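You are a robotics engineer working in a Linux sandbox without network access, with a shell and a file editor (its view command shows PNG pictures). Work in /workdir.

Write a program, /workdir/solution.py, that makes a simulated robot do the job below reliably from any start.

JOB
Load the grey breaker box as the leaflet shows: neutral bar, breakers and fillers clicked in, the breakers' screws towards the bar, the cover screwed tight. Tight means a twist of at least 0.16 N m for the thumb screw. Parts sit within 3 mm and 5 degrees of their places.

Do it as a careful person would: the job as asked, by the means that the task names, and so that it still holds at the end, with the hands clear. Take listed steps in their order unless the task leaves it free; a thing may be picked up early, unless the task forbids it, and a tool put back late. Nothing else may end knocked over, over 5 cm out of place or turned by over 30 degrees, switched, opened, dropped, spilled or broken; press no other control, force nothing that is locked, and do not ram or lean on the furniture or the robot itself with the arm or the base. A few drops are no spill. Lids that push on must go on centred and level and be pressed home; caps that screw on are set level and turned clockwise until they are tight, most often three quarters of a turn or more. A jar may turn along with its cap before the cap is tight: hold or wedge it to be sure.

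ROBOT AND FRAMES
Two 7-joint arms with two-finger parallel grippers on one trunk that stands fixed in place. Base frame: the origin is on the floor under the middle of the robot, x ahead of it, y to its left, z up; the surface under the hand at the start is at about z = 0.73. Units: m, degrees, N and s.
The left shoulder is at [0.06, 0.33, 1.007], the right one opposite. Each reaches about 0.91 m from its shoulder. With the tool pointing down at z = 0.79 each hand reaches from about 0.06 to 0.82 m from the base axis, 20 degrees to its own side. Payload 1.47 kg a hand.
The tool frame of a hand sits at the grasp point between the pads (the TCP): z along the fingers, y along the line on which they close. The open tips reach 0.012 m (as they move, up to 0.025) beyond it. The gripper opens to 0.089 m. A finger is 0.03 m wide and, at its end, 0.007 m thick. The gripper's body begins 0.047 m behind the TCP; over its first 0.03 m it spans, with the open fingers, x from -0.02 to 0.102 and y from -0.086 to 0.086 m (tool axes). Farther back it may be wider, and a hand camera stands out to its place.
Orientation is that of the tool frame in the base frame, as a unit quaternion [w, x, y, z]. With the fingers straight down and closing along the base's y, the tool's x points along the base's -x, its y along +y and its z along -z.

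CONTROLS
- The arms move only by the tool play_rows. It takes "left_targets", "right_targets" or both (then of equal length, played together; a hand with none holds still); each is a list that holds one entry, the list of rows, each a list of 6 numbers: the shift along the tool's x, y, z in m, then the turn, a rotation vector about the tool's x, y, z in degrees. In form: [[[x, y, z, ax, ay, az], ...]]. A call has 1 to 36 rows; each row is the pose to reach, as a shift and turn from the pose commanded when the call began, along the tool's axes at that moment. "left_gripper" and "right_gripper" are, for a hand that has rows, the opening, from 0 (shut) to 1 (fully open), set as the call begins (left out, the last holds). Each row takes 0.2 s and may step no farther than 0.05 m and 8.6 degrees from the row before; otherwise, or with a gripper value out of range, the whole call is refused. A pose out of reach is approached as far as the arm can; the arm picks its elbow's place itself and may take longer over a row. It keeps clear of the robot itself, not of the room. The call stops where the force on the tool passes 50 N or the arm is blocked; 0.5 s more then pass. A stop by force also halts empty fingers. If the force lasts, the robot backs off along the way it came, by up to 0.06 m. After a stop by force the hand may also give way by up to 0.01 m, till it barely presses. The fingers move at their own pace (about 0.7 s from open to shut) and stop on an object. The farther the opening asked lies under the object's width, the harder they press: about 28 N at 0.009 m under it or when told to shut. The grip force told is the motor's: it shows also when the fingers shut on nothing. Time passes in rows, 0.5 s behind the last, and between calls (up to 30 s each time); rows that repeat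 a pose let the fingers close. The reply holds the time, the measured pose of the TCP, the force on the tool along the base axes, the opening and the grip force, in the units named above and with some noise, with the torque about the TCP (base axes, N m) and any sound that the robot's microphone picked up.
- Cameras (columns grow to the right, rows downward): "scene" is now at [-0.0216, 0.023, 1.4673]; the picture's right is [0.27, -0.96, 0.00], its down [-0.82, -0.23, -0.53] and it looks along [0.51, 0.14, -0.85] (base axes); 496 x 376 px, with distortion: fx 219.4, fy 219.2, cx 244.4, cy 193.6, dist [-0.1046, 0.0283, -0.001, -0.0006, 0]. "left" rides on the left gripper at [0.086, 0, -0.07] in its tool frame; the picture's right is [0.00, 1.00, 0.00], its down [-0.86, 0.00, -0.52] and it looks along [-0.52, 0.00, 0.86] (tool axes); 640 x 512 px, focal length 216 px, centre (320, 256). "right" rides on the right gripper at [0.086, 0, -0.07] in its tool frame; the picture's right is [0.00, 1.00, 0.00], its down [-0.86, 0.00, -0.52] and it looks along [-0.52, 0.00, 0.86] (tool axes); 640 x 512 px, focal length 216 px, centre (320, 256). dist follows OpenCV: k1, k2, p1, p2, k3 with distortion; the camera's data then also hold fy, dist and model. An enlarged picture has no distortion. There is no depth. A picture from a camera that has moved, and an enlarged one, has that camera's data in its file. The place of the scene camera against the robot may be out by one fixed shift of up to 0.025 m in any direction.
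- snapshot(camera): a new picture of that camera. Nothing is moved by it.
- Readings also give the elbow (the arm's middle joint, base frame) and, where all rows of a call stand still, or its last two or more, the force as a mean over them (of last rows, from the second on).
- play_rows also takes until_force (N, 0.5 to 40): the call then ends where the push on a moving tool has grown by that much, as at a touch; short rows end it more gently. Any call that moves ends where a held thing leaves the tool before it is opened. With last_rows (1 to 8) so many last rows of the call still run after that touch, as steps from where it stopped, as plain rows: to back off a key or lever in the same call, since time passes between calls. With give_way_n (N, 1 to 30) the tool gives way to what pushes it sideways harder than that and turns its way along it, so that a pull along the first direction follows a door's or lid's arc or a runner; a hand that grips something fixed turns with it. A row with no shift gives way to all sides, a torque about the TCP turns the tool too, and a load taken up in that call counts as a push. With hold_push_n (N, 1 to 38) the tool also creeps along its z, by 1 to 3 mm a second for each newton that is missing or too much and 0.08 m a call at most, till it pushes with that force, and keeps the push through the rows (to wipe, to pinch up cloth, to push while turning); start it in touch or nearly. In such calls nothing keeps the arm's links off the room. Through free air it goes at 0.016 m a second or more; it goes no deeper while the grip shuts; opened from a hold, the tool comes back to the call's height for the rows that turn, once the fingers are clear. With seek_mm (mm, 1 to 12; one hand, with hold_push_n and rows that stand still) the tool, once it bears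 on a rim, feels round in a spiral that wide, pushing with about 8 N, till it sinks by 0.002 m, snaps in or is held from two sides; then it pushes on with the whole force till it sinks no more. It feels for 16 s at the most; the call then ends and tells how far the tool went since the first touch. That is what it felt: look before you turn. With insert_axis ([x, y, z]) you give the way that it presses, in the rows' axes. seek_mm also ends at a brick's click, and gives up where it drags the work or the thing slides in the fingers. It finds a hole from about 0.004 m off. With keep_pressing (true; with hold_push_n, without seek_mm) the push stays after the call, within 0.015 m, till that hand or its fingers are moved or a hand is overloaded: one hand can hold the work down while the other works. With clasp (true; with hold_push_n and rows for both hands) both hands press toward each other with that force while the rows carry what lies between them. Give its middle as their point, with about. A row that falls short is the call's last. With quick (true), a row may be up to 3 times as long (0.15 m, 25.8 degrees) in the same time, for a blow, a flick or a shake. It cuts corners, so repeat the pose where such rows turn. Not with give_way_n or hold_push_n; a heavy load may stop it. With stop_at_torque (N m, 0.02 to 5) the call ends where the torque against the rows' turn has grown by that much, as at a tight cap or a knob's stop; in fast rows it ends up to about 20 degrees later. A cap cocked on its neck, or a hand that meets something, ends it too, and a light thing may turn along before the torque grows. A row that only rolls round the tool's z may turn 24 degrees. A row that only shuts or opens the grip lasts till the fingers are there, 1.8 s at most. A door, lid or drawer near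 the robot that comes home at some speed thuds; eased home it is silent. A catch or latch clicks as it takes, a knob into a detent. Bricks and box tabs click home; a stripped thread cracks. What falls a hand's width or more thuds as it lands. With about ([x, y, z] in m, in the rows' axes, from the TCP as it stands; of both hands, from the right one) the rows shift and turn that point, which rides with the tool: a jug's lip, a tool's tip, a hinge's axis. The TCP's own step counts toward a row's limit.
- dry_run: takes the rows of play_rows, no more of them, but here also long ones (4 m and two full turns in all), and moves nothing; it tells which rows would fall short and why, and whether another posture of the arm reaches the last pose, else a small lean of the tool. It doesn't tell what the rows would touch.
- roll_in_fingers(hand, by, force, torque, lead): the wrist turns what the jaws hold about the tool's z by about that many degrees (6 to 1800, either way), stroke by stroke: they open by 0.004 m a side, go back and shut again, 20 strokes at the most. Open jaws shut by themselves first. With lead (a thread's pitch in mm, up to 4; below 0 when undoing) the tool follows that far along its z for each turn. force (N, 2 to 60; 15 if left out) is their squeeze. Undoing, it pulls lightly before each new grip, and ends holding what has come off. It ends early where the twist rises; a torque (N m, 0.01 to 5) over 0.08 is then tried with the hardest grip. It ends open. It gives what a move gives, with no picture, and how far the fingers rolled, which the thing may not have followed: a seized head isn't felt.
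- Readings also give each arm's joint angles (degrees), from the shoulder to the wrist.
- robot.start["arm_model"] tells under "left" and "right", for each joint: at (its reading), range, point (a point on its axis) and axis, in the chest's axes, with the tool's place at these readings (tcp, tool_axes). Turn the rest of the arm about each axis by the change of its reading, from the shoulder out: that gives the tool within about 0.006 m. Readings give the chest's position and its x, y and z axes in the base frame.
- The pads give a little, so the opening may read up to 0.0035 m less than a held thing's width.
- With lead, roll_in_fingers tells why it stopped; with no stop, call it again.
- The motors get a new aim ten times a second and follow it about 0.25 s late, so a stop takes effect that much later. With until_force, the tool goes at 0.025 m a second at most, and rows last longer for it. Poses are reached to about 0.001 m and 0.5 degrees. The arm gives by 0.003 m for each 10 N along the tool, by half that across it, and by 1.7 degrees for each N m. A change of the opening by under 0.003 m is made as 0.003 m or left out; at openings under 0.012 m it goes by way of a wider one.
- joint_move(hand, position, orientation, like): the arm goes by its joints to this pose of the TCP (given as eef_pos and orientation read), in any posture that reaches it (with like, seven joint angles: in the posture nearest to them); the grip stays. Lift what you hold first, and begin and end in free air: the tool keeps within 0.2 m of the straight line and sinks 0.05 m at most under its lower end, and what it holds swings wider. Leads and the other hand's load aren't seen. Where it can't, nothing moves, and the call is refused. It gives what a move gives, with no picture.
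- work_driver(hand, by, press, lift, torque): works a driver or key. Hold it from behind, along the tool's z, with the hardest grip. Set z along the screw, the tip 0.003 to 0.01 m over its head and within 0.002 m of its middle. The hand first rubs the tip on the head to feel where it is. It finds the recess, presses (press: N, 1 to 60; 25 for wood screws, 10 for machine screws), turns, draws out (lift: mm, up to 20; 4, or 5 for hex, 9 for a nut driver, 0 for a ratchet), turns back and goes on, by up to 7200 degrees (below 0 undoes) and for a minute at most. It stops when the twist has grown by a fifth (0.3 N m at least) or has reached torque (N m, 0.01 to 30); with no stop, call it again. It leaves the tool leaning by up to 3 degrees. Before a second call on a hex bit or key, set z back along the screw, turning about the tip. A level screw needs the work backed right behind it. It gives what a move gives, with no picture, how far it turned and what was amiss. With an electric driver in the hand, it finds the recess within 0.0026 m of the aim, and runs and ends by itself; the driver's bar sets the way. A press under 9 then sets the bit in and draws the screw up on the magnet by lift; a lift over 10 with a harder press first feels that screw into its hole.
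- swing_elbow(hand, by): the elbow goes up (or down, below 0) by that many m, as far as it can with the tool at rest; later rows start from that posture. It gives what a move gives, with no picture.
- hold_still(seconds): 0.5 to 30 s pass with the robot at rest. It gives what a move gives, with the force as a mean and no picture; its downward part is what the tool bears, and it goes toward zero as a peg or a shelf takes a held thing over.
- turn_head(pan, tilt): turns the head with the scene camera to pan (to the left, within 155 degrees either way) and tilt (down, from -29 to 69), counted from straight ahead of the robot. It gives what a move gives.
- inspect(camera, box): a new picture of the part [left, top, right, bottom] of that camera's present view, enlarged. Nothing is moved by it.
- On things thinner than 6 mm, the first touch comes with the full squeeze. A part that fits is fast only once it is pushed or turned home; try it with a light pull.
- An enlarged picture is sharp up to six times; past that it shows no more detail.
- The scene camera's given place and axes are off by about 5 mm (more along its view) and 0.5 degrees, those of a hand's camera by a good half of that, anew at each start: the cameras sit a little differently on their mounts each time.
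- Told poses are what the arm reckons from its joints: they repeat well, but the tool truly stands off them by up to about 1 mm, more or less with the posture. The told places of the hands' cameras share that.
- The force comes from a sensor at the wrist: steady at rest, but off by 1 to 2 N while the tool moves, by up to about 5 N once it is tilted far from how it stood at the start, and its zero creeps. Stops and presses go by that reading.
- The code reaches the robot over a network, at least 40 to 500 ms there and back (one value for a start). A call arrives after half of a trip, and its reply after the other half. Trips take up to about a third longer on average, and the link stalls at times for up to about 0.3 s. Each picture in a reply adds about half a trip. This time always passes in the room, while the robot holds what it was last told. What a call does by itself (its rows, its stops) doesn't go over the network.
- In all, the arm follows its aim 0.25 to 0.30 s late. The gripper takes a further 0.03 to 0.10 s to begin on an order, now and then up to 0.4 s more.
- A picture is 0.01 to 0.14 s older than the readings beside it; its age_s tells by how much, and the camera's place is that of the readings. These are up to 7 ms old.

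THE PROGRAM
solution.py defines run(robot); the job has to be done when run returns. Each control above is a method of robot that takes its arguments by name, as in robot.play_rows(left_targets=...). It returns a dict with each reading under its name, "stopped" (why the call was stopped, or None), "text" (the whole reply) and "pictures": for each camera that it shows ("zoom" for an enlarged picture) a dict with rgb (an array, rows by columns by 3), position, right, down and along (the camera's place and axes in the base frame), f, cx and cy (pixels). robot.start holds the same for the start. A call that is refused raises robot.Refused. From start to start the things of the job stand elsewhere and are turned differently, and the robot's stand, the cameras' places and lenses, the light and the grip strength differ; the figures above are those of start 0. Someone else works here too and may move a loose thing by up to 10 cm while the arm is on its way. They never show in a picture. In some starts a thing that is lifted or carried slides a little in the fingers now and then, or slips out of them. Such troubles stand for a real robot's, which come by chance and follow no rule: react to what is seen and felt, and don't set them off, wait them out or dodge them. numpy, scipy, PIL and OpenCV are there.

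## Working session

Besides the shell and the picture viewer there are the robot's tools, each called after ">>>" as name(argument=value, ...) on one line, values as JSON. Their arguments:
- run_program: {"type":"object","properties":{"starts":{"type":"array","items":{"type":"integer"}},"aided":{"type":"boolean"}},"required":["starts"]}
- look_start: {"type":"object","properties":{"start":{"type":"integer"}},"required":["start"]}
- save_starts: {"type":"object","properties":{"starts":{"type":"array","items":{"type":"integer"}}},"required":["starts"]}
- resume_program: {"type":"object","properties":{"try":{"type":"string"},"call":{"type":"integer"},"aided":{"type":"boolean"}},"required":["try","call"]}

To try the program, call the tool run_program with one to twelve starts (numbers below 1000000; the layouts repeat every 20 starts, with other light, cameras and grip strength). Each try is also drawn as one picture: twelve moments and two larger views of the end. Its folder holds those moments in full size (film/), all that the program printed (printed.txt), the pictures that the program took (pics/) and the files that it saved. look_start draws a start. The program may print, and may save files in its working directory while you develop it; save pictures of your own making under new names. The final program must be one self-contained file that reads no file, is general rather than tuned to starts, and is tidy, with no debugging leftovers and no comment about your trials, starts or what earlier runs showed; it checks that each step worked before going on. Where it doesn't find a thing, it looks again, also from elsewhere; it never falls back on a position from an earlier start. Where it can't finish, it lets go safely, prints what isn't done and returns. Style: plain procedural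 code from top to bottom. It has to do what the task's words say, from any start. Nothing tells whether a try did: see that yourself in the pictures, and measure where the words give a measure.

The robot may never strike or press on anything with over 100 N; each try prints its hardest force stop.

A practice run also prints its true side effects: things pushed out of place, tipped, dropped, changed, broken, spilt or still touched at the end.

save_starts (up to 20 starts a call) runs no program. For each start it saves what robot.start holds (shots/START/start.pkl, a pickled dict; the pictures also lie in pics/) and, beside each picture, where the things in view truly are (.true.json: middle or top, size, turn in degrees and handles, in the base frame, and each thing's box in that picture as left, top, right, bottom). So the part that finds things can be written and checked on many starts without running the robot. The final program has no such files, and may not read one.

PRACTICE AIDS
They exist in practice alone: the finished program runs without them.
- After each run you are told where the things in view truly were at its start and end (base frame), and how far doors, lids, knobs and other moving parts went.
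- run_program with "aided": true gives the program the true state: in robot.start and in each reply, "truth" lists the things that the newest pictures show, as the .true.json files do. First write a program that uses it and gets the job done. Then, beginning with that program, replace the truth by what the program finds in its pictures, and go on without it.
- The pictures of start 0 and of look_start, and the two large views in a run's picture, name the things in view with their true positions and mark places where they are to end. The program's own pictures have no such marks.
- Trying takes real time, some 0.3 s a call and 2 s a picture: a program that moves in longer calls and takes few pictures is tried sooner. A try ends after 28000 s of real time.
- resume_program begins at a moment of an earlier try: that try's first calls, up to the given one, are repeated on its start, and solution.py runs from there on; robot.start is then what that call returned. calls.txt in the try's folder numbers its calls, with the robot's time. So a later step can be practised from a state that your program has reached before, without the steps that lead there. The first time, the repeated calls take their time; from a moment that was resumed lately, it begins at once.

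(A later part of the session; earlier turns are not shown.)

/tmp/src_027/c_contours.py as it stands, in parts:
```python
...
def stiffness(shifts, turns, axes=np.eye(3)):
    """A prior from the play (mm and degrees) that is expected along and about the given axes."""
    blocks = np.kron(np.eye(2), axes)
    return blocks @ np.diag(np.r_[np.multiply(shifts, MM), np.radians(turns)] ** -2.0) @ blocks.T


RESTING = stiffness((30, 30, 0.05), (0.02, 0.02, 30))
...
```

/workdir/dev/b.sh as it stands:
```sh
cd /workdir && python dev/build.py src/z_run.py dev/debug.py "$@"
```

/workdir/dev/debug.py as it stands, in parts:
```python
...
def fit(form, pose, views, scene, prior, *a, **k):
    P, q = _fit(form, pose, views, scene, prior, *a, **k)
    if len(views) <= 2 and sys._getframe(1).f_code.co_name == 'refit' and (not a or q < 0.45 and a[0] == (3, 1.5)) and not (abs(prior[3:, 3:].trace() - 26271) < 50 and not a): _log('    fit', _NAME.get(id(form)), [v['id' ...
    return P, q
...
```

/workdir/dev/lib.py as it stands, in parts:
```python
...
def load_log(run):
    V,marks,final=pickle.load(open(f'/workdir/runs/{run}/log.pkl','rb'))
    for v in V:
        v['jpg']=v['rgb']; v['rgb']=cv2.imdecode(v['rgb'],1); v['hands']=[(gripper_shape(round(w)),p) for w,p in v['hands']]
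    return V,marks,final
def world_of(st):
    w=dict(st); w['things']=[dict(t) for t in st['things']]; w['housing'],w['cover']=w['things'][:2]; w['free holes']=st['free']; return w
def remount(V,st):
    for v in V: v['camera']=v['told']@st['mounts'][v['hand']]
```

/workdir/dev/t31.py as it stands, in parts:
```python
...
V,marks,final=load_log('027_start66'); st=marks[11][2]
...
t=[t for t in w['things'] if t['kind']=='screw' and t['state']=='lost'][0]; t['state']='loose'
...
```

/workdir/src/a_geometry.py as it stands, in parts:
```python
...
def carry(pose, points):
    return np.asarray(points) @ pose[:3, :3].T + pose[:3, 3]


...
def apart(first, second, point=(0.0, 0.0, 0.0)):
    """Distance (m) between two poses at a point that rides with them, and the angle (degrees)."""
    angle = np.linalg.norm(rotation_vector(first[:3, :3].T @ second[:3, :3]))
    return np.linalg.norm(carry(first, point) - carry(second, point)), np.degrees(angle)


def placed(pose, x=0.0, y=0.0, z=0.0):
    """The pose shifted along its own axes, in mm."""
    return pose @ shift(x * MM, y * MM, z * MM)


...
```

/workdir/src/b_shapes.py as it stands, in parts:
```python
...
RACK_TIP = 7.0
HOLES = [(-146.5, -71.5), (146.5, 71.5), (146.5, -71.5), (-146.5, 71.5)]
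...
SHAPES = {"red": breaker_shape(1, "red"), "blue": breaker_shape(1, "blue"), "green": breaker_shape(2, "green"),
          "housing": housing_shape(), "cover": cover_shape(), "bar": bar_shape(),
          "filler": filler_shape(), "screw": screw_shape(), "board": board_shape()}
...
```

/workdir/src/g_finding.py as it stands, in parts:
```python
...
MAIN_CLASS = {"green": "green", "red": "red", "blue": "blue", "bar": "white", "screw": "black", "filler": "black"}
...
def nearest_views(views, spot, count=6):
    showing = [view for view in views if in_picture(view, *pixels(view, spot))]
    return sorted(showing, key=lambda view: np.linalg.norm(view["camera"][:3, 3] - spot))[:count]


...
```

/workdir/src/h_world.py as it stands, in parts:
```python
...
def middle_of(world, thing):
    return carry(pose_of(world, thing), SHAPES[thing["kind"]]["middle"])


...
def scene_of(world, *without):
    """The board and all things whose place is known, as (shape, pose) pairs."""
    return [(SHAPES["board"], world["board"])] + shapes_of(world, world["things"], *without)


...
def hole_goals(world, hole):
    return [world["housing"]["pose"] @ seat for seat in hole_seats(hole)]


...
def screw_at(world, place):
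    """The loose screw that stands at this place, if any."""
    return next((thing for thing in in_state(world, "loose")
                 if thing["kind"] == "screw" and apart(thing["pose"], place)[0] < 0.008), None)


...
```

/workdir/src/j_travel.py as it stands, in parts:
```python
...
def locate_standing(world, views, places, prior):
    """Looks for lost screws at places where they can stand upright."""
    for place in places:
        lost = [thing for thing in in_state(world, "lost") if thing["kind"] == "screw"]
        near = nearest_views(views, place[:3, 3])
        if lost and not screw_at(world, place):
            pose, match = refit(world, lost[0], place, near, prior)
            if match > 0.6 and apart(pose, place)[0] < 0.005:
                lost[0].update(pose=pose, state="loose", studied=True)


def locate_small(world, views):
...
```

```bash
cd /workdir; sed -i 's/if match > 0.6 and apart(pose, place)\[0\] < 0.005:/if match > 0.55 and apart(pose, place)[0] < 0.005:/' src/j_travel.py; cat > dev/t37.py <<'E'
from lib import *
# matches at rack holes for sweeps later in the run
for r in [r.split('/')[-1] for r in sorted(glob.glob('/workdir/runs/02[1-9]_start*'))]:
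    try: V,marks,final=load_log(r)
    except Exception as e: continue
    if not marks: continue
    st=marks[0][2]; remount(V,st)
    wide=[v for v in V if abs(v['f']-216)<30 and v['call']>marks[0][1]]
    groups=[]
    for v in wide:
        if groups and v['call']-groups[-1][-1]['call']<=2: groups[-1].append(v)
        else: groups.append([v])
    for g in groups:
        if len(g)<8: continue
        m=[m for m in marks if m[1]<=g[0]['call']][-1]; w=world_of(m[2])
        scr=[t for t in w['things'] if t['kind']=='screw']; scene=scene_of(w,*scr); out=[]
        for x in (-26,26):
            for y in (-26,26):
                seat=placed(w['board'],614.5+x,5+y,RACK_TIP)
                p,q=fit(SHAPES['screw'],seat,nearest_views(g,seat[:3,3]),scene,RESTING)
                out.append('%.2f%s'%(q,'*' if screw_at(w,seat) else ' '))
        out.append('|')
        if w['cover']['state']=='seated':
            for h in HOLES:
                seat=hole_goals(w,h)[0]
                p,q=fit(SHAPES['screw'],seat,nearest_views(g,seat[:3,3]),scene,stiffness((1,1,3),[0.02]*3))
                out.append('%.2f%s(%.1f)'%(q,'*' if screw_at(w,seat) else ('S' if h not in w['free holes'] else ' '),apart(p,seat)[0]*1000))
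        print(r,g[0]['call'],len(g),*out)
E
cd dev; python t37.py
```

```text
021_start54 377 12 0.81* 0.83* 0.95* 0.94* |
021_start54 404 12 0.80* 0.89* 0.94* 0.95* |
021_start54 431 12 0.76* 0.86* 0.94* 0.93* |
021_start54 458 12 0.78* 0.86* 0.95* 0.94* |
021_start54 486 12 0.79* 0.83* 0.95* 0.95* |
021_start54 514 12 0.81* 0.88* 0.94* 0.94* |
021_start54 541 12 0.78* 0.88* 0.95* 0.94* |
021_start55 277 12 0.96* 0.96* 0.97* 0.95* |
021_start55 304 12 0.97* 0.96* 0.96* 0.96* |
021_start55 331 12 0.94* 0.96* 0.97* 0.96* |
021_start55 597 12 0.08  0.09* 0.96* 0.96* | 0.91 (2.1) 0.04 (0.8) 0.03 (1.1) 0.88S(1.7)
021_start56 493 12 0.08* 0.92* 0.91* 0.91* | 0.86 (0.6) 0.04 (1.6) 0.03 (1.4) 0.12 (0.7)
021_start56 531 12 0.08  0.91* 0.91* 0.93* | 0.85 (1.7) 0.07 (0.5) 0.02 (0.6) 0.10 (1.7)
021_start57 309 12 0.93* 0.93* 0.93* 0.92* |
021_start59 193 12 0.93* 0.92* 0.96* 0.93* |
021_start59 621 12 0.09  0.09  0.96* 0.10  | 0.91*(1.0) 0.90S(5.6) 0.78S(4.9) 0.06 (2.6)
021_start59 658 12 0.09  0.09  0.95* 0.10  | 0.90*(0.9) 0.86S(4.5) 0.77S(3.9) 0.06 (2.8)
021_start59 695 12 0.09  0.09  0.95* 0.10  | 0.91*(0.6) 0.91S(4.9) 0.81S(3.9) 0.06 (2.9)
021_start59 732 12 0.09  0.09  0.95* 0.10  | 0.90*(0.9) 0.92S(4.7) 0.84S(3.9) 0.05 (2.3)
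021_start59 771 12 0.09  0.09  0.95* 0.11  | 0.91*(0.8) 0.91S(4.5) 0.83S(3.7) 0.05 (2.5)
021_start59 808 12 0.10  0.09  0.94* 0.10  | 0.90*(0.8) 0.91S(4.8) 0.79S(4.1) 0.05 (2.1)
027_start61 258 12 0.95* 0.95* 0.96* 0.94* |
027_start62 363 12 0.88* 0.88* 0.92* 0.92* |
027_start63 243 12 0.91* 0.91* 0.92* 0.92* |
027_start65 447 12 0.81* 0.92* 0.95* 0.94* |
027_start65 775 12 0.80* 0.13  0.07  0.09  | 0.91S(4.9) 0.91S(4.3) 0.93S(4.5) 0.04 (0.7)
027_start65 797 12 0.76* 0.13  0.09  0.10  | 0.90S(4.8) 0.89S(4.6) 0.90S(4.5) 0.04 (0.8)
027_start65 820 12 0.77* 0.13  0.07  0.09  | 0.92S(5.0) 0.89S(4.4) 0.92S(4.6) 0.04 (0.7)
027_start65 842 12 0.77* 0.14  0.08  0.10  | 0.88S(4.7) 0.88S(4.3) 0.89S(4.6) 0.03 (0.9)
027_start65 866 12 0.81* 0.10  0.09  0.10  | 0.89S(4.9) 0.90S(4.5) 0.91S(4.7) 0.03 (0.9)
027_start65 888 12 0.77* 0.14  0.08  0.09  | 0.89S(4.8) 0.91S(4.4) 0.92S(4.6) 0.04 (0.5)
027_start65 911 12 0.77* 0.14  0.07  0.10  | 0.91S(4.9) 0.92S(4.4) 0.92S(4.5) 0.03 (1.0)
027_start66 499 12 0.91* 0.91* 0.08* 0.15  | 0.02 (1.0) 0.03 (1.3) 0.03 (1.9) 0.80S(4.0)
027_start66 521 12 0.92* 0.92* 0.07  0.07  | 0.02 (1.0) 0.03 (0.2) 0.04 (2.2) 0.82S(4.1)
027_start66 543 12 0.91* 0.92* 0.08  0.06  | 0.02 (0.5) 0.03 (0.9) 0.03 (2.4) 0.81S(4.1)
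027_start66 567 12 0.91* 0.93* 0.08  0.13  | 0.02 (1.2) 0.03 (1.1) 0.03 (2.8) 0.80S(4.2)
027_start66 589 12 0.91* 0.91* 0.08  0.14  | 0.02 (1.1) 0.03 (0.3) 0.04 (2.4) 0.81S(4.0)
027_start66 611 12 0.92* 0.93* 0.08  0.07  | 0.02 (0.4) 0.03 (0.3) 0.03 (2.1) 0.84S(3.9)
029_start66 655 12 0.10  0.09  0.07  0.09  | 0.89S(3.5) 0.92S(4.6) 0.04 (0.6) 0.82S(3.9)
029_start66 688 12 0.08  0.09  0.07  0.09  | 0.90S(3.7) 0.92S(4.3) 0.04 (0.7) 0.83S(3.8)
029_start66 721 12 0.09  0.11  0.07  0.09  | 0.88S(3.6) 0.92S(4.4) 0.03 (0.6) 0.76S(3.8)
029_start66 754 12 0.08  0.12  0.07  0.08  | 0.91S(3.8) 0.91S(4.0) 0.04 (0.7) 0.85S(3.5)
029_start66 787 12 0.08  0.11  0.07  0.09  | 0.91S(3.5) 0.91S(4.2) 0.04 (0.8) 0.78S(3.8)
029_start66 820 12 0.08  0.09  0.07  0.09  | 0.91S(3.7) 0.92S(4.3) 0.03 (0.8) 0.84S(3.8)
029_start66 853 12 0.09  0.12  0.07  0.08  | 0.90S(3.5) 0.92S(4.1) 0.04 (0.7) 0.79S(3.9)
```

```bash
cd /workdir; sed -i 's/if match > 0.55 and apart(pose, place)\[0\] < 0.005:/if match > 0.5 and apart(pose, place)[0] < 0.008:/' src/j_travel.py; cat > dev/t33.py <<'E'
from lib import *
from multiprocessing import Pool
def one(r):
    V,marks,final=load_log(r); st=marks[0][2]; w=world_of(st); views=[v for v in V if v['call']<=marks[0][1]]; remount(views,st)
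    w0=world_of(st); small=[t for t in w['things'] if t['kind'] in MAIN_CLASS]; t0=time.time()
    for t in small: t['state']='lost'
    locate_small(w,views)
    found=[(t['kind'],t['pose']) for t in small if t['state']=='loose']
    old=[t for t in w0['things'] if t['kind'] in MAIN_CLASS]
    d=[min([np.linalg.norm(carry(p,SHAPES[k]['middle'])-middle_of(w0,t)) for t in old if t['kind']==k and t['state']=='loose']+[1]) for k,p in found]
    return r,len(found),len([t for t in old if t['state']=='loose']),[(k,round(x*1000)) for (k,p),x in zip(found,d) if x>0.002],round(time.time()-t0)
if __name__=='__main__':
    for x in Pool(2).imap(one,[r.split('/')[-1] for r in sorted(glob.glob('/workdir/runs/02[17]_start*'))]): print(*x)
E
cd dev; time OMP_NUM_THREADS=1 python t33.py; cat ../runs/029_start66/printed.txt | head -20
```

```text
021_start50 14 14 [] 17
021_start51 14 14 [] 55
021_start52 14 14 [] 16
021_start53 14 14 [] 17
021_start54 14 14 [] 44
021_start55 14 14 [] 19
021_start56 14 14 [] 18
021_start57 14 14 [] 20
021_start58 14 14 [('bar', 4), ('blue', 55), ('blue', 120)] 27
021_start59 14 14 [] 17
027_start60 14 14 [] 37
027_start61 14 14 [] 23
027_start62 14 14 [] 19
027_start63 14 14 [] 19
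027_start64 14 14 [] 32
027_start65 14 14 [] 16
027_start66 14 14 [] 19
027_start67 14 14 [] 18
027_start68 14 14 [] 20
027_start69 14 14 [] 20
Trying again: the screw has slipped out of the right hand
Trying again: no screw is to be seen
Trying again: no screw is to be seen
Trying again: no screw is to be seen
Trying again: no screw is to be seen
Trying again: no screw is to be seen
Trying again: no screw is to be seen
Stopped: no screw is to be seen. Not done: thumb screw 4, filler in slot 6, filler in slot 10.
calls 884 views 158 clock 1994.2 real 1490 seated 12
real	4m3.236s
user	7m34.896s
sys	0m17.342s
```

```bash
cd /workdir; sh dev/b.sh; python -c "import ast;ast.parse(open('solution.py').read())"; python -m pyflakes solution.py 2>&1 | head; rm -rf /tmp/src_030; cp -r src /tmp/src_030
```

```text
2194 lines
python3.13: No module named pyflakes
```

>>> run_program(starts=[70,71,72,73,74,75,76,77,78,79])

```text
start 70: the program ran to its end; ended at 1992 s after 740 calls; force stops 0; side effects: none; picture: runs/030_start70/film.png
truly, at the start (base frame, m): breaker housing middle [0.557, 0.017, 0.773], turned -89.0 degrees; breaker cover middle [0.55, 0.377, 0.77], turned -89.0 degrees; neutral bar middle [0.374, 0.547, 0.747], turned -106.0 degrees; double breaker middle [0.319, 0.355, 0.767], turned -28.0 degrees; twenty amp breaker middle [0.381, 0.049, 0.778], turned -89.0 degrees; fifteen amp breaker middle [0.379, 0.169, 0.778], turned -89.0 degrees; twenty amp breaker middle [0.432, -0.095, 0.754], turned 179.0 degrees; twenty amp breaker middle [0.378, 0.229, 0.778], turned -89.0 degrees; fifteen amp breaker middle [0.313, 0.213, 0.754], turned -180.0 degrees; fifteen amp breaker middle [0.38, 0.109, 0.778], turned -89.0 degrees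; filler plate middle [0.477, -0.2, 0.755], turned -35.0 degrees; filler plate middle [0.362, -0.264, 0.755], turned -26.0 degrees; thumb screw middle [0.54, -0.212, 0.761], turned -89.0 degrees; thumb screw middle [0.592, -0.211, 0.761], turned -89.0 degrees; thumb screw middle [0.541, -0.264, 0.761], turned -89.0 degrees; thumb screw middle [0.593, -0.263, 0.761], turned -89.0 degrees
truly, at the end (base frame, m): breaker housing middle [0.558, 0.017, 0.773], turned -88.0 degrees; breaker cover middle [0.558, 0.017, 0.812], turned -89.0 degrees; double breaker middle [0.571, 0.119, 0.791], turned -88.0 degrees; twenty amp breaker middle [0.573, 0.03, 0.791], turned -88.0 degrees; fifteen amp breaker middle [0.575, -0.046, 0.791], turned -88.0 degrees; twenty amp breaker middle [0.574, -0.021, 0.791], turned -89.0 degrees; twenty amp breaker middle [0.572, 0.081, 0.791], turned -88.0 degrees; fifteen amp breaker middle [0.576, -0.071, 0.791], turned -88.0 degrees; fifteen amp breaker middle [0.572, 0.056, 0.791], turned -88.0 degrees; filler plate middle [0.576, -0.097, 0.814], turned 92.0 degrees; filler plate middle [0.574, 0.005, 0.814], turned 92.0 degrees; thumb screw middle [0.626, 0.166, 0.81], turned 61.0 degrees; thumb screw middle [0.482, 0.162, 0.81], turned 66.0 degrees; thumb screw middle [0.49, -0.132, 0.81], turned 76.0 degrees; thumb screw middle [0.634, -0.128, 0.81], turned 76.0 degrees
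Trying again: the green has slipped out of the right hand
calls 740 views 121 clock 1992.2 real 3282 seated 15

start 71: the program ran to its end; ended at 1849 s after 693 calls; force stops 0; side effects: none; picture: runs/030_start71/film.png
truly, at the start (base frame, m): breaker housing middle [0.53, -0.015, 0.773], turned -90.0 degrees; breaker cover middle [0.53, 0.345, 0.77], turned -90.0 degrees; neutral bar middle [0.328, 0.415, 0.747], turned -15.0 degrees; double breaker middle [0.374, 0.304, 0.767], turned 103.0 degrees; twenty amp breaker middle [0.355, 0.02, 0.778], turned -90.0 degrees; fifteen amp breaker middle [0.355, 0.14, 0.778], turned -90.0 degrees; twenty amp breaker middle [0.373, -0.124, 0.754], turned -100.0 degrees; twenty amp breaker middle [0.354, 0.223, 0.754], turned 76.0 degrees; fifteen amp breaker middle [0.298, -0.027, 0.754], turned -88.0 degrees; fifteen amp breaker middle [0.355, 0.08, 0.778], turned -90.0 degrees; filler plate middle [0.383, -0.204, 0.755], turned -70.0 degrees; filler plate middle [0.327, -0.285, 0.755], turned -65.0 degrees; thumb screw middle [0.509, -0.244, 0.761], turned -90.0 degrees; thumb screw middle [0.561, -0.244, 0.761], turned -90.0 degrees; thumb screw middle [0.509, -0.296, 0.761], turned -90.0 degrees; thumb screw middle [0.561, -0.296, 0.761], turned -90.0 degrees
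truly, at the end (base frame, m): breaker housing middle [0.531, -0.015, 0.773], turned -90.0 degrees; breaker cover middle [0.531, -0.015, 0.812], turned -90.0 degrees; double breaker middle [0.546, 0.087, 0.791], turned -90.0 degrees; twenty amp breaker middle [0.546, 0.048, 0.791], turned -90.0 degrees; fifteen amp breaker middle [0.546, 0.023, 0.791], turned -90.0 degrees; twenty amp breaker middle [0.546, -0.002, 0.791], turned -90.0 degrees; twenty amp breaker middle [0.546, -0.053, 0.79], turned -90.0 degrees; fifteen amp breaker middle [0.546, -0.104, 0.791], turned -90.0 degrees; fifteen amp breaker middle [0.546, -0.079, 0.791], turned -90.0 degrees; filler plate middle [0.547, -0.129, 0.814], turned -90.0 degrees; filler plate middle [0.546, -0.028, 0.814], turned -90.0 degrees; thumb screw middle [0.459, 0.132, 0.81], turned 74.0 degrees; thumb screw middle [0.603, 0.132, 0.81], turned 66.0 degrees; thumb screw middle [0.459, -0.162, 0.81], turned 69.0 degrees; thumb screw middle [0.603, -0.162, 0.81], turned 84.0 degrees
calls 693 views 102 clock 1848.9 real 3082 seated 15

start 72: the program ran to its end; ended at 1939 s after 795 calls; force stops 0; side effects: none; picture: runs/030_start72/film.png
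truly, at the start (base frame, m): breaker housing middle [0.711, -0.019, 0.773], turned 92.0 degrees; breaker cover middle [0.642, 0.348, 0.77], turned -89.0 degrees; neutral bar middle [0.478, 0.467, 0.747], turned -161.0 degrees; double breaker middle [0.495, 0.4, 0.767], turned -77.0 degrees; twenty amp breaker middle [0.473, 0.02, 0.778], turned -89.0 degrees; fifteen amp breaker middle [0.471, 0.14, 0.778], turned -89.0 degrees; twenty amp breaker middle [0.474, -0.1, 0.778], turned -89.0 degrees; twenty amp breaker middle [0.501, 0.205, 0.754], turned 27.0 degrees; fifteen amp breaker middle [0.473, -0.04, 0.778], turned -89.0 degrees; fifteen amp breaker middle [0.472, 0.08, 0.778], turned -89.0 degrees; filler plate middle [0.517, -0.174, 0.755], turned -98.0 degrees; filler plate middle [0.465, -0.29, 0.755], turned 166.0 degrees; thumb screw middle [0.631, -0.241, 0.761], turned -89.0 degrees; thumb screw middle [0.683, -0.24, 0.761], turned -89.0 degrees; thumb screw middle [0.631, -0.293, 0.761], turned -89.0 degrees; thumb screw middle [0.683, -0.292, 0.761], turned -89.0 degrees
truly, at the end (base frame, m): breaker housing middle [0.608, -0.024, 0.773], turned 91.0 degrees; breaker cover middle [0.609, -0.024, 0.812], turned 91.0 degrees; double breaker middle [0.596, -0.126, 0.791], turned 92.0 degrees; twenty amp breaker middle [0.595, -0.088, 0.791], turned 91.0 degrees; fifteen amp breaker middle [0.591, 0.065, 0.791], turned 91.0 degrees; twenty amp breaker middle [0.593, -0.037, 0.79], turned 92.0 degrees; twenty amp breaker middle [0.593, 0.014, 0.791], turned 92.0 degrees; fifteen amp breaker middle [0.594, -0.062, 0.791], turned 91.0 degrees; fifteen amp breaker middle [0.592, 0.039, 0.791], turned 91.0 degrees; filler plate middle [0.593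, -0.011, 0.814], turned -89.0 degrees; filler plate middle [0.591, 0.09, 0.814], turned -89.0 degrees; thumb screw middle [0.677, 0.125, 0.81], turned -117.0 degrees; thumb screw middle [0.533, 0.121, 0.81], turned -108.0 degrees; thumb screw middle [0.684, -0.169, 0.81], turned -47.0 degrees; thumb screw middle [0.54, -0.172, 0.81], turned 1.0 degrees
calls 795 views 116 clock 1938.6 real 3155 seated 15

start 73: the program ran to its end; ended at 2139 s after 1103 calls; force stops 0; side effects: none; picture: runs/030_start73/film.png
truly, at the start (base frame, m): breaker housing middle [0.53, -0.065, 0.773], turned -90.0 degrees; breaker cover middle [0.53, 0.295, 0.77], turned -90.0 degrees; neutral bar middle [0.33, 0.465, 0.747], turned 117.0 degrees; double breaker middle [0.355, 0.323, 0.767], turned -102.0 degrees; twenty amp breaker middle [0.355, -0.03, 0.778], turned -90.0 degrees; fifteen amp breaker middle [0.355, 0.09, 0.778], turned -90.0 degrees; twenty amp breaker middle [0.303, -0.373, 0.754], turned -95.0 degrees; twenty amp breaker middle [0.376, 0.155, 0.754], turned 173.0 degrees; fifteen amp breaker middle [0.29, -0.269, 0.754], turned -11.0 degrees; fifteen amp breaker middle [0.371, 0.026, 0.754], turned -80.0 degrees; filler plate middle [0.389, -0.3, 0.755], turned -33.0 degrees; filler plate middle [0.464, -0.318, 0.755], turned -170.0 degrees; thumb screw middle [0.509, -0.294, 0.761], turned -90.0 degrees; thumb screw middle [0.561, -0.294, 0.761], turned -90.0 degrees; thumb screw middle [0.509, -0.346, 0.761], turned -90.0 degrees; thumb screw middle [0.561, -0.346, 0.761], turned -90.0 degrees
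truly, at the end (base frame, m): breaker housing middle [0.531, -0.065, 0.773], turned -90.0 degrees; breaker cover middle [0.532, -0.065, 0.812], turned -90.0 degrees; double breaker middle [0.546, 0.036, 0.791], turned -90.0 degrees; twenty amp breaker middle [0.546, -0.002, 0.791], turned -90.0 degrees; fifteen amp breaker middle [0.546, -0.027, 0.791], turned -90.0 degrees; twenty amp breaker middle [0.546, -0.053, 0.791], turned -90.0 degrees; twenty amp breaker middle [0.546, -0.103, 0.791], turned -91.0 degrees; fifteen amp breaker middle [0.545, -0.129, 0.791], turned -90.0 degrees; fifteen amp breaker middle [0.545, -0.154, 0.791], turned -90.0 degrees; filler plate middle [0.389, -0.3, 0.755], turned -33.0 degrees; filler plate middle [0.464, -0.318, 0.755], turned -170.0 degrees; thumb screw middle [0.46, 0.082, 0.81], turned 72.0 degrees; thumb screw middle [0.604, 0.081, 0.81], turned 61.0 degrees; thumb screw middle [0.602, -0.213, 0.81], turned 43.0 degrees; thumb screw middle [0.517, -0.253, 0.754], turned 105.0 degrees
Trying again: the green has slipped out of the right hand
Trying again: the blue does not go into its seat
Trying again: the screw has slipped out of the right hand
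Trying again: no way is found to bring the screw to its place
Trying again: no way is found to bring the screw to its place
Trying again: no way is found to bring the screw to its place
Trying again: no way is found to bring the screw to its place
Trying again: no way is found to bring the screw to its place
Trying again: no way is found to bring the screw to its place
Stopped: no way is found to bring the screw to its place. Not done: thumb screw 4, filler in slot 6, filler in slot 10.
calls 1103 views 236 clock 2138.9 real 3399 seated 12

start 74: the program ran to its end; ended at 1892 s after 701 calls; force stops 0; side effects: none; picture: runs/030_start74/film.png
truly, at the start (base frame, m): breaker housing middle [0.523, 0.045, 0.773], turned -91.0 degrees; breaker cover middle [0.53, 0.445, 0.77], turned -90.0 degrees; neutral bar middle [0.323, 0.594, 0.747], turned -171.0 degrees; double breaker middle [0.339, 0.425, 0.767], turned -6.0 degrees; twenty amp breaker middle [0.355, 0.12, 0.778], turned -90.0 degrees; fifteen amp breaker middle [0.355, 0.24, 0.778], turned -90.0 degrees; twenty amp breaker middle [0.291, -0.036, 0.754], turned -30.0 degrees; twenty amp breaker middle [0.383, 0.305, 0.754], turned -72.0 degrees; fifteen amp breaker middle [0.347, 0.054, 0.754], turned 107.0 degrees; fifteen amp breaker middle [0.355, 0.18, 0.778], turned -90.0 degrees; filler plate middle [0.385, -0.062, 0.755], turned -43.0 degrees; filler plate middle [0.379, -0.2, 0.755], turned 119.0 degrees; thumb screw middle [0.509, -0.144, 0.761], turned -90.0 degrees; thumb screw middle [0.561, -0.144, 0.761], turned -90.0 degrees; thumb screw middle [0.509, -0.196, 0.761], turned -90.0 degrees; thumb screw middle [0.561, -0.196, 0.761], turned -90.0 degrees
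truly, at the end (base frame, m): breaker housing middle [0.523, 0.045, 0.773], turned -91.0 degrees; breaker cover middle [0.524, 0.045, 0.812], turned -91.0 degrees; double breaker middle [0.54, 0.146, 0.791], turned -91.0 degrees; twenty amp breaker middle [0.539, 0.108, 0.791], turned -91.0 degrees; fifteen amp breaker middle [0.537, -0.019, 0.791], turned -91.0 degrees; twenty amp breaker middle [0.538, 0.057, 0.791], turned -91.0 degrees; twenty amp breaker middle [0.538, 0.006, 0.79], turned -90.0 degrees; fifteen amp breaker middle [0.537, -0.044, 0.791], turned -91.0 degrees; fifteen amp breaker middle [0.539, 0.083, 0.791], turned -91.0 degrees; filler plate middle [0.537, -0.07, 0.814], turned 89.0 degrees; filler plate middle [0.539, 0.032, 0.814], turned -90.0 degrees; thumb screw middle [0.597, 0.191, 0.81], turned 89.0 degrees; thumb screw middle [0.449, -0.101, 0.81], turned 65.0 degrees; thumb screw middle [0.593, -0.103, 0.81], turned 87.0 degrees; thumb screw middle [0.453, 0.193, 0.81], turned 95.0 degrees; panel kit board middle [0.455, 0.19, 0.746], turned -90.0 degrees
Trying again: the left hand missed the red
calls 701 views 112 clock 1891.7 real 3084 seated 15

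start 75: the program ran to its end; ended at 1715 s after 677 calls; force stops 0; side effects: none; picture: runs/030_start75/film.png
truly, at the start (base frame, m): breaker housing middle [0.48, 0.035, 0.773], turned -90.0 degrees; breaker cover middle [0.48, 0.395, 0.77], turned -90.0 degrees; neutral bar middle [0.261, 0.402, 0.747], turned -82.0 degrees; double breaker middle [0.337, 0.349, 0.767], turned 8.0 degrees; twenty amp breaker middle [0.305, 0.07, 0.778], turned -90.0 degrees; fifteen amp breaker middle [0.327, 0.193, 0.754], turned -73.0 degrees; twenty amp breaker middle [0.3, 0.008, 0.754], turned 92.0 degrees; twenty amp breaker middle [0.305, 0.25, 0.778], turned -90.0 degrees; fifteen amp breaker middle [0.244, -0.178, 0.754], turned 75.0 degrees; fifteen amp breaker middle [0.305, 0.13, 0.778], turned -90.0 degrees; filler plate middle [0.368, -0.217, 0.755], turned 0.0 degrees; filler plate middle [0.297, -0.214, 0.755], turned 6.0 degrees; thumb screw middle [0.459, -0.194, 0.761], turned -90.0 degrees; thumb screw middle [0.511, -0.194, 0.761], turned -90.0 degrees; thumb screw middle [0.459, -0.246, 0.761], turned -90.0 degrees; thumb screw middle [0.511, -0.246, 0.761], turned -90.0 degrees
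truly, at the end (base frame, m): breaker housing middle [0.48, 0.035, 0.773], turned -90.0 degrees; breaker cover middle [0.481, 0.036, 0.812], turned -90.0 degrees; double breaker middle [0.495, 0.137, 0.791], turned -90.0 degrees; twenty amp breaker middle [0.495, 0.099, 0.791], turned -90.0 degrees; fifteen amp breaker middle [0.495, -0.054, 0.791], turned -90.0 degrees; twenty amp breaker middle [0.495, -0.003, 0.791], turned -90.0 degrees; twenty amp breaker middle [0.495, 0.048, 0.791], turned -90.0 degrees; fifteen amp breaker middle [0.495, -0.028, 0.791], turned -90.0 degrees; fifteen amp breaker middle [0.495, 0.073, 0.791], turned -90.0 degrees; filler plate middle [0.496, 0.023, 0.814], turned 90.0 degrees; filler plate middle [0.496, -0.079, 0.814], turned -90.0 degrees; thumb screw middle [0.552, 0.182, 0.81], turned 49.0 degrees; thumb screw middle [0.552, -0.112, 0.81], turned 67.0 degrees; thumb screw middle [0.408, 0.182, 0.81], turned 70.0 degrees; thumb screw middle [0.408, -0.112, 0.81], turned 68.0 degrees
calls 677 views 98 clock 1714.4 real 2867 seated 15

start 76: the program ran to its end; ended at 1842 s after 796 calls; force stops 0; side effects: none; picture: runs/030_start76/film.png
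truly, at the start (base frame, m): breaker housing middle [0.597, -0.066, 0.773], turned -90.0 degrees; breaker cover middle [0.596, 0.294, 0.77], turned -90.0 degrees; neutral bar middle [0.411, 0.315, 0.747], turned 32.0 degrees; double breaker middle [0.382, 0.169, 0.767], turned 170.0 degrees; twenty amp breaker middle [0.46, -0.031, 0.754], turned 84.0 degrees; fifteen amp breaker middle [0.422, 0.088, 0.778], turned -90.0 degrees; twenty amp breaker middle [0.503, -0.387, 0.754], turned 11.0 degrees; twenty amp breaker middle [0.462, 0.152, 0.754], turned 157.0 degrees; fifteen amp breaker middle [0.359, -0.049, 0.754], turned 50.0 degrees; fifteen amp breaker middle [0.422, 0.028, 0.778], turned -90.0 degrees; filler plate middle [0.481, -0.269, 0.755], turned -104.0 degrees; filler plate middle [0.395, -0.351, 0.755], turned 26.0 degrees; thumb screw middle [0.577, -0.295, 0.761], turned -90.0 degrees; thumb screw middle [0.629, -0.295, 0.761], turned -90.0 degrees; thumb screw middle [0.577, -0.347, 0.761], turned -90.0 degrees; thumb screw middle [0.629, -0.347, 0.761], turned -90.0 degrees
truly, at the end (base frame, m): breaker housing middle [0.598, -0.067, 0.773], turned -90.0 degrees; breaker cover middle [0.598, -0.068, 0.812], turned -90.0 degrees; double breaker middle [0.613, 0.035, 0.791], turned -90.0 degrees; twenty amp breaker middle [0.613, -0.054, 0.791], turned -90.0 degrees; fifteen amp breaker middle [0.613, -0.13, 0.791], turned -90.0 degrees; twenty amp breaker middle [0.613, -0.003, 0.791], turned -90.0 degrees; twenty amp breaker middle [0.613, -0.105, 0.791], turned -90.0 degrees; fifteen amp breaker middle [0.613, -0.156, 0.791], turned -90.0 degrees; fifteen amp breaker middle [0.613, -0.029, 0.791], turned -90.0 degrees; filler plate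 middle [0.613, -0.08, 0.814], turned -90.0 degrees; filler plate middle [0.613, -0.182, 0.814], turned 90.0 degrees; thumb screw middle [0.669, 0.08, 0.81], turned 92.0 degrees; thumb screw middle [0.67, -0.214, 0.81], turned 65.0 degrees; thumb screw middle [0.526, -0.214, 0.81], turned 67.0 degrees; thumb screw middle [0.525, 0.08, 0.81], turned 82.0 degrees
Trying again: the blue has slipped out of the left hand
calls 796 views 126 clock 1841.7 real 3051 seated 15

start 77: the program ran to its end; ended at 1754 s after 697 calls; force stops 0; side effects: none; picture: runs/030_start77/film.png
truly, at the start (base frame, m): breaker housing middle [0.489, -0.056, 0.773], turned -89.0 degrees; breaker cover middle [0.485, 0.304, 0.77], turned -89.0 degrees; neutral bar middle [0.332, 0.378, 0.747], turned 54.0 degrees; double breaker middle [0.266, 0.255, 0.767], turned 47.0 degrees; twenty amp breaker middle [0.314, -0.023, 0.778], turned -89.0 degrees; fifteen amp breaker middle [0.338, 0.094, 0.754], turned -94.0 degrees; twenty amp breaker middle [0.238, -0.116, 0.754], turned -179.0 degrees; twenty amp breaker middle [0.316, 0.16, 0.754], turned 54.0 degrees; fifteen amp breaker middle [0.345, -0.121, 0.754], turned 7.0 degrees; fifteen amp breaker middle [0.313, 0.037, 0.778], turned -89.0 degrees; filler plate middle [0.401, -0.29, 0.755], turned 121.0 degrees; filler plate middle [0.327, -0.35, 0.755], turned -78.0 degrees; thumb screw middle [0.472, -0.285, 0.761], turned -89.0 degrees; thumb screw middle [0.524, -0.284, 0.761], turned -89.0 degrees; thumb screw middle [0.472, -0.337, 0.761], turned -89.0 degrees; thumb screw middle [0.524, -0.336, 0.761], turned -89.0 degrees
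truly, at the end (base frame, m): breaker housing middle [0.49, -0.056, 0.773], turned -89.0 degrees; breaker cover middle [0.491, -0.057, 0.812], turned -89.0 degrees; double breaker middle [0.503, 0.045, 0.791], turned -89.0 degrees; twenty amp breaker middle [0.504, 0.007, 0.791], turned -89.0 degrees; fifteen amp breaker middle [0.506, -0.145, 0.791], turned -89.0 degrees; twenty amp breaker middle [0.505, -0.043, 0.791], turned -89.0 degrees; twenty amp breaker middle [0.505, -0.094, 0.79], turned -89.0 degrees; fifteen amp breaker middle [0.506, -0.12, 0.791], turned -89.0 degrees; fifteen amp breaker middle [0.504, -0.018, 0.791], turned -89.0 degrees; filler plate middle [0.507, -0.171, 0.814], turned -90.0 degrees; filler plate middle [0.506, -0.069, 0.814], turned 91.0 degrees; thumb screw middle [0.564, -0.202, 0.81], turned 76.0 degrees; thumb screw middle [0.416, 0.09, 0.81], turned 72.0 degrees; thumb screw middle [0.42, -0.204, 0.81], turned 67.0 degrees; thumb screw middle [0.56, 0.092, 0.81], turned 73.0 degrees
calls 697 views 104 clock 1754.0 real 2903 seated 15

start 78: the program ran to its end; ended at 1735 s after 685 calls; force stops 0; side effects: none; picture: runs/030_start78/film.png
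truly, at the start (base frame, m): breaker housing middle [0.593, -0.055, 0.773], turned -90.0 degrees; breaker cover middle [0.595, 0.305, 0.77], turned -90.0 degrees; neutral bar middle [0.399, 0.322, 0.747], turned 24.0 degrees; double breaker middle [0.411, 0.422, 0.767], turned 86.0 degrees; twenty amp breaker middle [0.418, -0.018, 0.778], turned -90.0 degrees; fifteen amp breaker middle [0.428, 0.091, 0.754], turned 81.0 degrees; twenty amp breaker middle [0.447, -0.131, 0.754], turned -83.0 degrees; twenty amp breaker middle [0.419, 0.162, 0.778], turned -90.0 degrees; fifteen amp breaker middle [0.417, -0.078, 0.778], turned -90.0 degrees; fifteen amp breaker middle [0.418, 0.042, 0.778], turned -90.0 degrees; filler plate middle [0.386, -0.206, 0.755], turned 35.0 degrees; filler plate middle [0.452, -0.289, 0.755], turned 121.0 degrees; thumb screw middle [0.57, -0.284, 0.761], turned -90.0 degrees; thumb screw middle [0.622, -0.284, 0.761], turned -90.0 degrees; thumb screw middle [0.57, -0.336, 0.761], turned -90.0 degrees; thumb screw middle [0.622, -0.336, 0.761], turned -90.0 degrees
truly, at the end (base frame, m): breaker housing middle [0.593, -0.054, 0.773], turned -90.0 degrees; breaker cover middle [0.594, -0.054, 0.812], turned -90.0 degrees; double breaker middle [0.609, 0.047, 0.791], turned -90.0 degrees; twenty amp breaker middle [0.608, 0.009, 0.791], turned -90.0 degrees; fifteen amp breaker middle [0.608, -0.143, 0.79], turned -90.0 degrees; twenty amp breaker middle [0.608, -0.092, 0.791], turned -91.0 degrees; twenty amp breaker middle [0.608, -0.042, 0.79], turned -90.0 degrees; fifteen amp breaker middle [0.608, -0.118, 0.791], turned -90.0 degrees; fifteen amp breaker middle [0.608, -0.016, 0.791], turned -90.0 degrees; filler plate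 middle [0.608, -0.168, 0.814], turned 90.0 degrees; filler plate middle [0.609, -0.066, 0.814], turned -90.0 degrees; thumb screw middle [0.522, 0.093, 0.81], turned 76.0 degrees; thumb screw middle [0.666, 0.092, 0.81], turned 67.0 degrees; thumb screw middle [0.52, -0.201, 0.81], turned 65.0 degrees; thumb screw middle [0.664, -0.202, 0.81], turned 73.0 degrees
calls 685 views 102 clock 1735.1 real 2891 seated 15

start 79: the program ran to its end; ended at 2030 s after 717 calls; force stops 0; side effects: none; picture: runs/030_start79/film.png
truly, at the start (base frame, m): breaker housing middle [0.598, -0.094, 0.773], turned 86.0 degrees; breaker cover middle [0.53, 0.295, 0.77], turned -90.0 degrees; neutral bar middle [0.322, 0.385, 0.747], turned -59.0 degrees; double breaker middle [0.326, 0.262, 0.767], turned -115.0 degrees; twenty amp breaker middle [0.355, -0.03, 0.778], turned -90.0 degrees; fifteen amp breaker middle [0.355, 0.09, 0.778], turned -90.0 degrees; twenty amp breaker middle [0.318, -0.172, 0.754], turned 117.0 degrees; twenty amp breaker middle [0.389, 0.143, 0.754], turned 130.0 degrees; fifteen amp breaker middle [0.355, -0.09, 0.778], turned -90.0 degrees; fifteen amp breaker middle [0.355, 0.03, 0.778], turned -90.0 degrees; filler plate middle [0.329, -0.328, 0.755], turned 25.0 degrees; filler plate middle [0.427, -0.288, 0.755], turned -160.0 degrees; thumb screw middle [0.509, -0.294, 0.761], turned -90.0 degrees; thumb screw middle [0.561, -0.294, 0.761], turned -90.0 degrees; thumb screw middle [0.509, -0.346, 0.761], turned -90.0 degrees; thumb screw middle [0.561, -0.346, 0.761], turned -90.0 degrees
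truly, at the end (base frame, m): breaker housing middle [0.598, -0.094, 0.773], turned 86.0 degrees; breaker cover middle [0.599, -0.094, 0.812], turned 86.0 degrees; double breaker middle [0.576, -0.195, 0.791], turned 86.0 degrees; twenty amp breaker middle [0.579, -0.157, 0.791], turned 86.0 degrees; fifteen amp breaker middle [0.59, -0.005, 0.791], turned 86.0 degrees; twenty amp breaker middle [0.586, -0.055, 0.791], turned 86.0 degrees; twenty amp breaker middle [0.583, -0.106, 0.791], turned 86.0 degrees; fifteen amp breaker middle [0.588, -0.03, 0.791], turned 86.0 degrees; fifteen amp breaker middle [0.581, -0.131, 0.791], turned 86.0 degrees; filler plate middle [0.593, 0.021, 0.814], turned 86.0 degrees; filler plate middle [0.585, -0.08, 0.814], turned -94.0 degrees; thumb screw middle [0.681, 0.047, 0.81], turned -111.0 degrees; thumb screw middle [0.659, -0.246, 0.81], turned -52.0 degrees; thumb screw middle [0.516, -0.236, 0.81], turned -31.0 degrees; thumb screw middle [0.537, 0.058, 0.81], turned -108.0 degrees
calls 717 views 101 clock 2029.4 real 3345 seated 15
```

```bash
cd /workdir; diff -r src /tmp/src_030 && echo same; ls runs/030_start73; cat dev/debug.py | head -80; cat dev/l.sh
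```

```text
same
calls.txt
debug.txt
film
film.png
log.pkl
pics
printed.txt
solution.py


# ======== dev only
import sys, pickle, time, traceback, io, warnings
warnings.filterwarnings('ignore', message='Gimbal')
_L = open('debug.txt', 'w'); _V = []; _W = {}
def _log(*a):
    r = _W['w']['readings'] if _W else {}
    print('%6.1f' % r.get('clock', 0), *a, file=_L, flush=True)
def _p(T): return '%s %s' % (np.round(T[:3, 3] * 1000, 1).tolist(), Rotation.from_matrix(T[:3, :3]).as_euler('xyz', degrees=True).round(1).tolist())
_NAME = {id(v): k for k, v in SHAPES.items()}
def _state(w):
    return dict(things=[dict(t) for t in w['things']], readings={k: v for k, v in w['readings'].items() if k not in ('pictures', 'truth')},
                **{k: w.get(k) for k in ('board', 'leaflet', 'meeting', 'mounts', 'focus', 'searched', 'snaps', 'pops')}, barred={h: list(b) for h, b in w['barred'].items()}, free=list(w['free holes']))
_new_world = new_world
def new_world(robot):
    _W['w'] = w = _new_world(robot); _W['n'] = 0; _W['depth'] = 0; _W['t0'] = time.time()
    dry = robot.dry_run
    class R:
        Refused = robot.Refused; start = robot.start
        def __getattr__(self, name):
            def call(**k):
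                _W['n'] += 1; r = getattr(robot, name)(**k)
                if name == 'dry_run' and 'every row is in' not in r['text']: _log('    dry', r['text'][:230])
                return r
            return call
    w['robot'] = R()
    return w
_act = act
def act(world, control, **k):
    r = _act(world, control, **k)
    if control in ('snapshot', 'inspect', 'dry_run') and 'heard' not in r['text']: return r
    hs = [h for h in HANDS if h + '_targets' in k or k.get('hand') == h]
    heard = r['text'][r['text'].find('heard'):][:40].split('\n')[0] if 'heard' in r['text'] else ''
    _log('      #%d' % _W['n'], control[:4], *['%s %s F%s w%.1f q%s' % (h[0], np.round(reading(world, h, 'eef_pos') * 1000, 1).tolist(), r[h + '_contact_force'], r[h + '_grip_width'] * 1000, np.round(r[h + '_joint angles']).astype(int).tolist()) for h in hs],
         r.get('fingers rolled', ''), heard, ('STOP ' + r['stopped'][:90]) if r['stopped'] else '')
    return r
_look = look
def look(world, hand, *a):
    v = _look(world, hand, *a); v['id'] = len(_V)
    _V.append(dict(v, rgb=cv2.imencode('.jpg', v['rgb'], [cv2.IMWRITE_JPEG_QUALITY, 95])[1], blurred={}, hands=[(float(f['box middles'][0, 1] * 2000 - 7), p) for f, p in v['hands']], state=_state(world), call=_W['n']))
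    return v
_fit = fit
def fit(form, pose, views, scene, prior, *a, **k):
    P, q = _fit(form, pose, views, scene, prior, *a, **k)
    if len(views) <= 2 and sys._getframe(1).f_code.co_name == 'refit' and (not a or q < 0.45 and a[0] == (3, 1.5)) and not (abs(prior[3:, 3:].trace() - 26271) < 50 and not a): _log('    fit', _NAME.get(id(form)), [v['id'] for v in views], '%.2f' % q, (step_between(pose, P, form['middle']) * [1e3, 1e3, 1e3, 57.3, 57.3, 57.3]).round(1).tolist(), 'quick' if a else '')
    return P, q
_rwr = right_way_round
def right_way_round(kind, pose, views, scene, margin):
    P = _rwr(kind, pose, views, scene, margin)
    if kind in BREAKERS + ('bar',) and len(views) <= 2: _log('    way', kind, [round(float(telltale(kind, pose, v, scene)), 2) for v in views], '' if P is pose else 'FLIPPED')
    return P
_plan = plan
def plan(world, thing, goals, seating, ignored=()):
    r = _plan(world, thing, goals, seating, ignored); _log('   plan', thing['kind'], thing['state'], '%.1f' % r[0], [(h[0], int(k)) for h, k in r[1]], len(ignored) or ''); return r
def _wrap(name):
    f = globals()[name]
    def g(world, *a, **k):
        _log(name.upper(), *[x['kind'] + ' ' + _p(pose_of(world, x)) if isinstance(x, dict) and 'kind' in x and x['state'] != 'lost' else x for x in a if isinstance(x, (str, int, tuple, dict, np.integer))])
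        if name in ('click_in', 'put_cover_on', 'screw_in', 'pull_housing'): _W.setdefault('marks', []).append((name, _W['n'], _state(world)))
        try: return f(world, *a, **k)
        except Mishap as m:
            if not hasattr(m, 'seen'): m.seen = 1; _log('!!!!', m)
            raise
    globals()[name] = g
for _n in 'survey search study take hand_over make_way set_down hold_over lower_into press_home click_in pull_housing put_cover_on screw_in'.split(): _wrap(_n)
_run = run
def run(robot):
    try: _run(robot)
    except Exception: print(traceback.format_exc()[-1200:])
    finally:
        w = _W['w']; print('calls', _W['n'], 'views', len(_V), 'clock', w['readings']['clock'], 'real', round(time.time() - _W['t0']), 'seated', len(in_state(w, 'seated')))
        pickle.dump((_V, _W.get('marks'), _state(w)), open('log.pkl', 'wb'))

_check_grip = check_grip
def check_grip(world, thing, views):
    a = pose_of(world, thing); _check_grip(world, thing, views); d = apart(a, pose_of(world, thing), SHAPES[thing['kind']]['middle'])
    _log('    grip', [v['id'] for v in views], '%.2f' % fit(SHAPES[thing['kind']], pose_of(world, thing), views, scene_of(world, thing), stiffness([.1]*3, [.1]*3), (1.5, 1.5))[1])
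    if d[0] > 0.0025 or d[1] > 2.5: _log('    GRIP CHANGED', (step_between(a, pose_of(world, thing), SHAPES[thing['kind']]['middle']) * [1e3, 1e3, 1e3, 57.3, 57.3, 57.3]).round(1).tolist())
# l.sh run from to [q]: compact log
f=runs/$1/debug.txt
if [ "$4" = q ]; then awk -v a=$2 -v b=$3 '$1>=a && $1<=b' $f | sed 's/play //; s/STOP stopped in row/ST/; s/: the force on.*//; s/, /,/g; s/   */ /g' | cut -c1-190
else awk -v a=$2 -v b=$3 '$1>=a && $1<=b' $f | sed 's/q\[[^]]*\]//g; s/play //; s/STOP stopped in row/ST/; s/ (.* hand): the force on.*//; s/, /,/g; s/   */ /g' | cut -c1-170; fi
```

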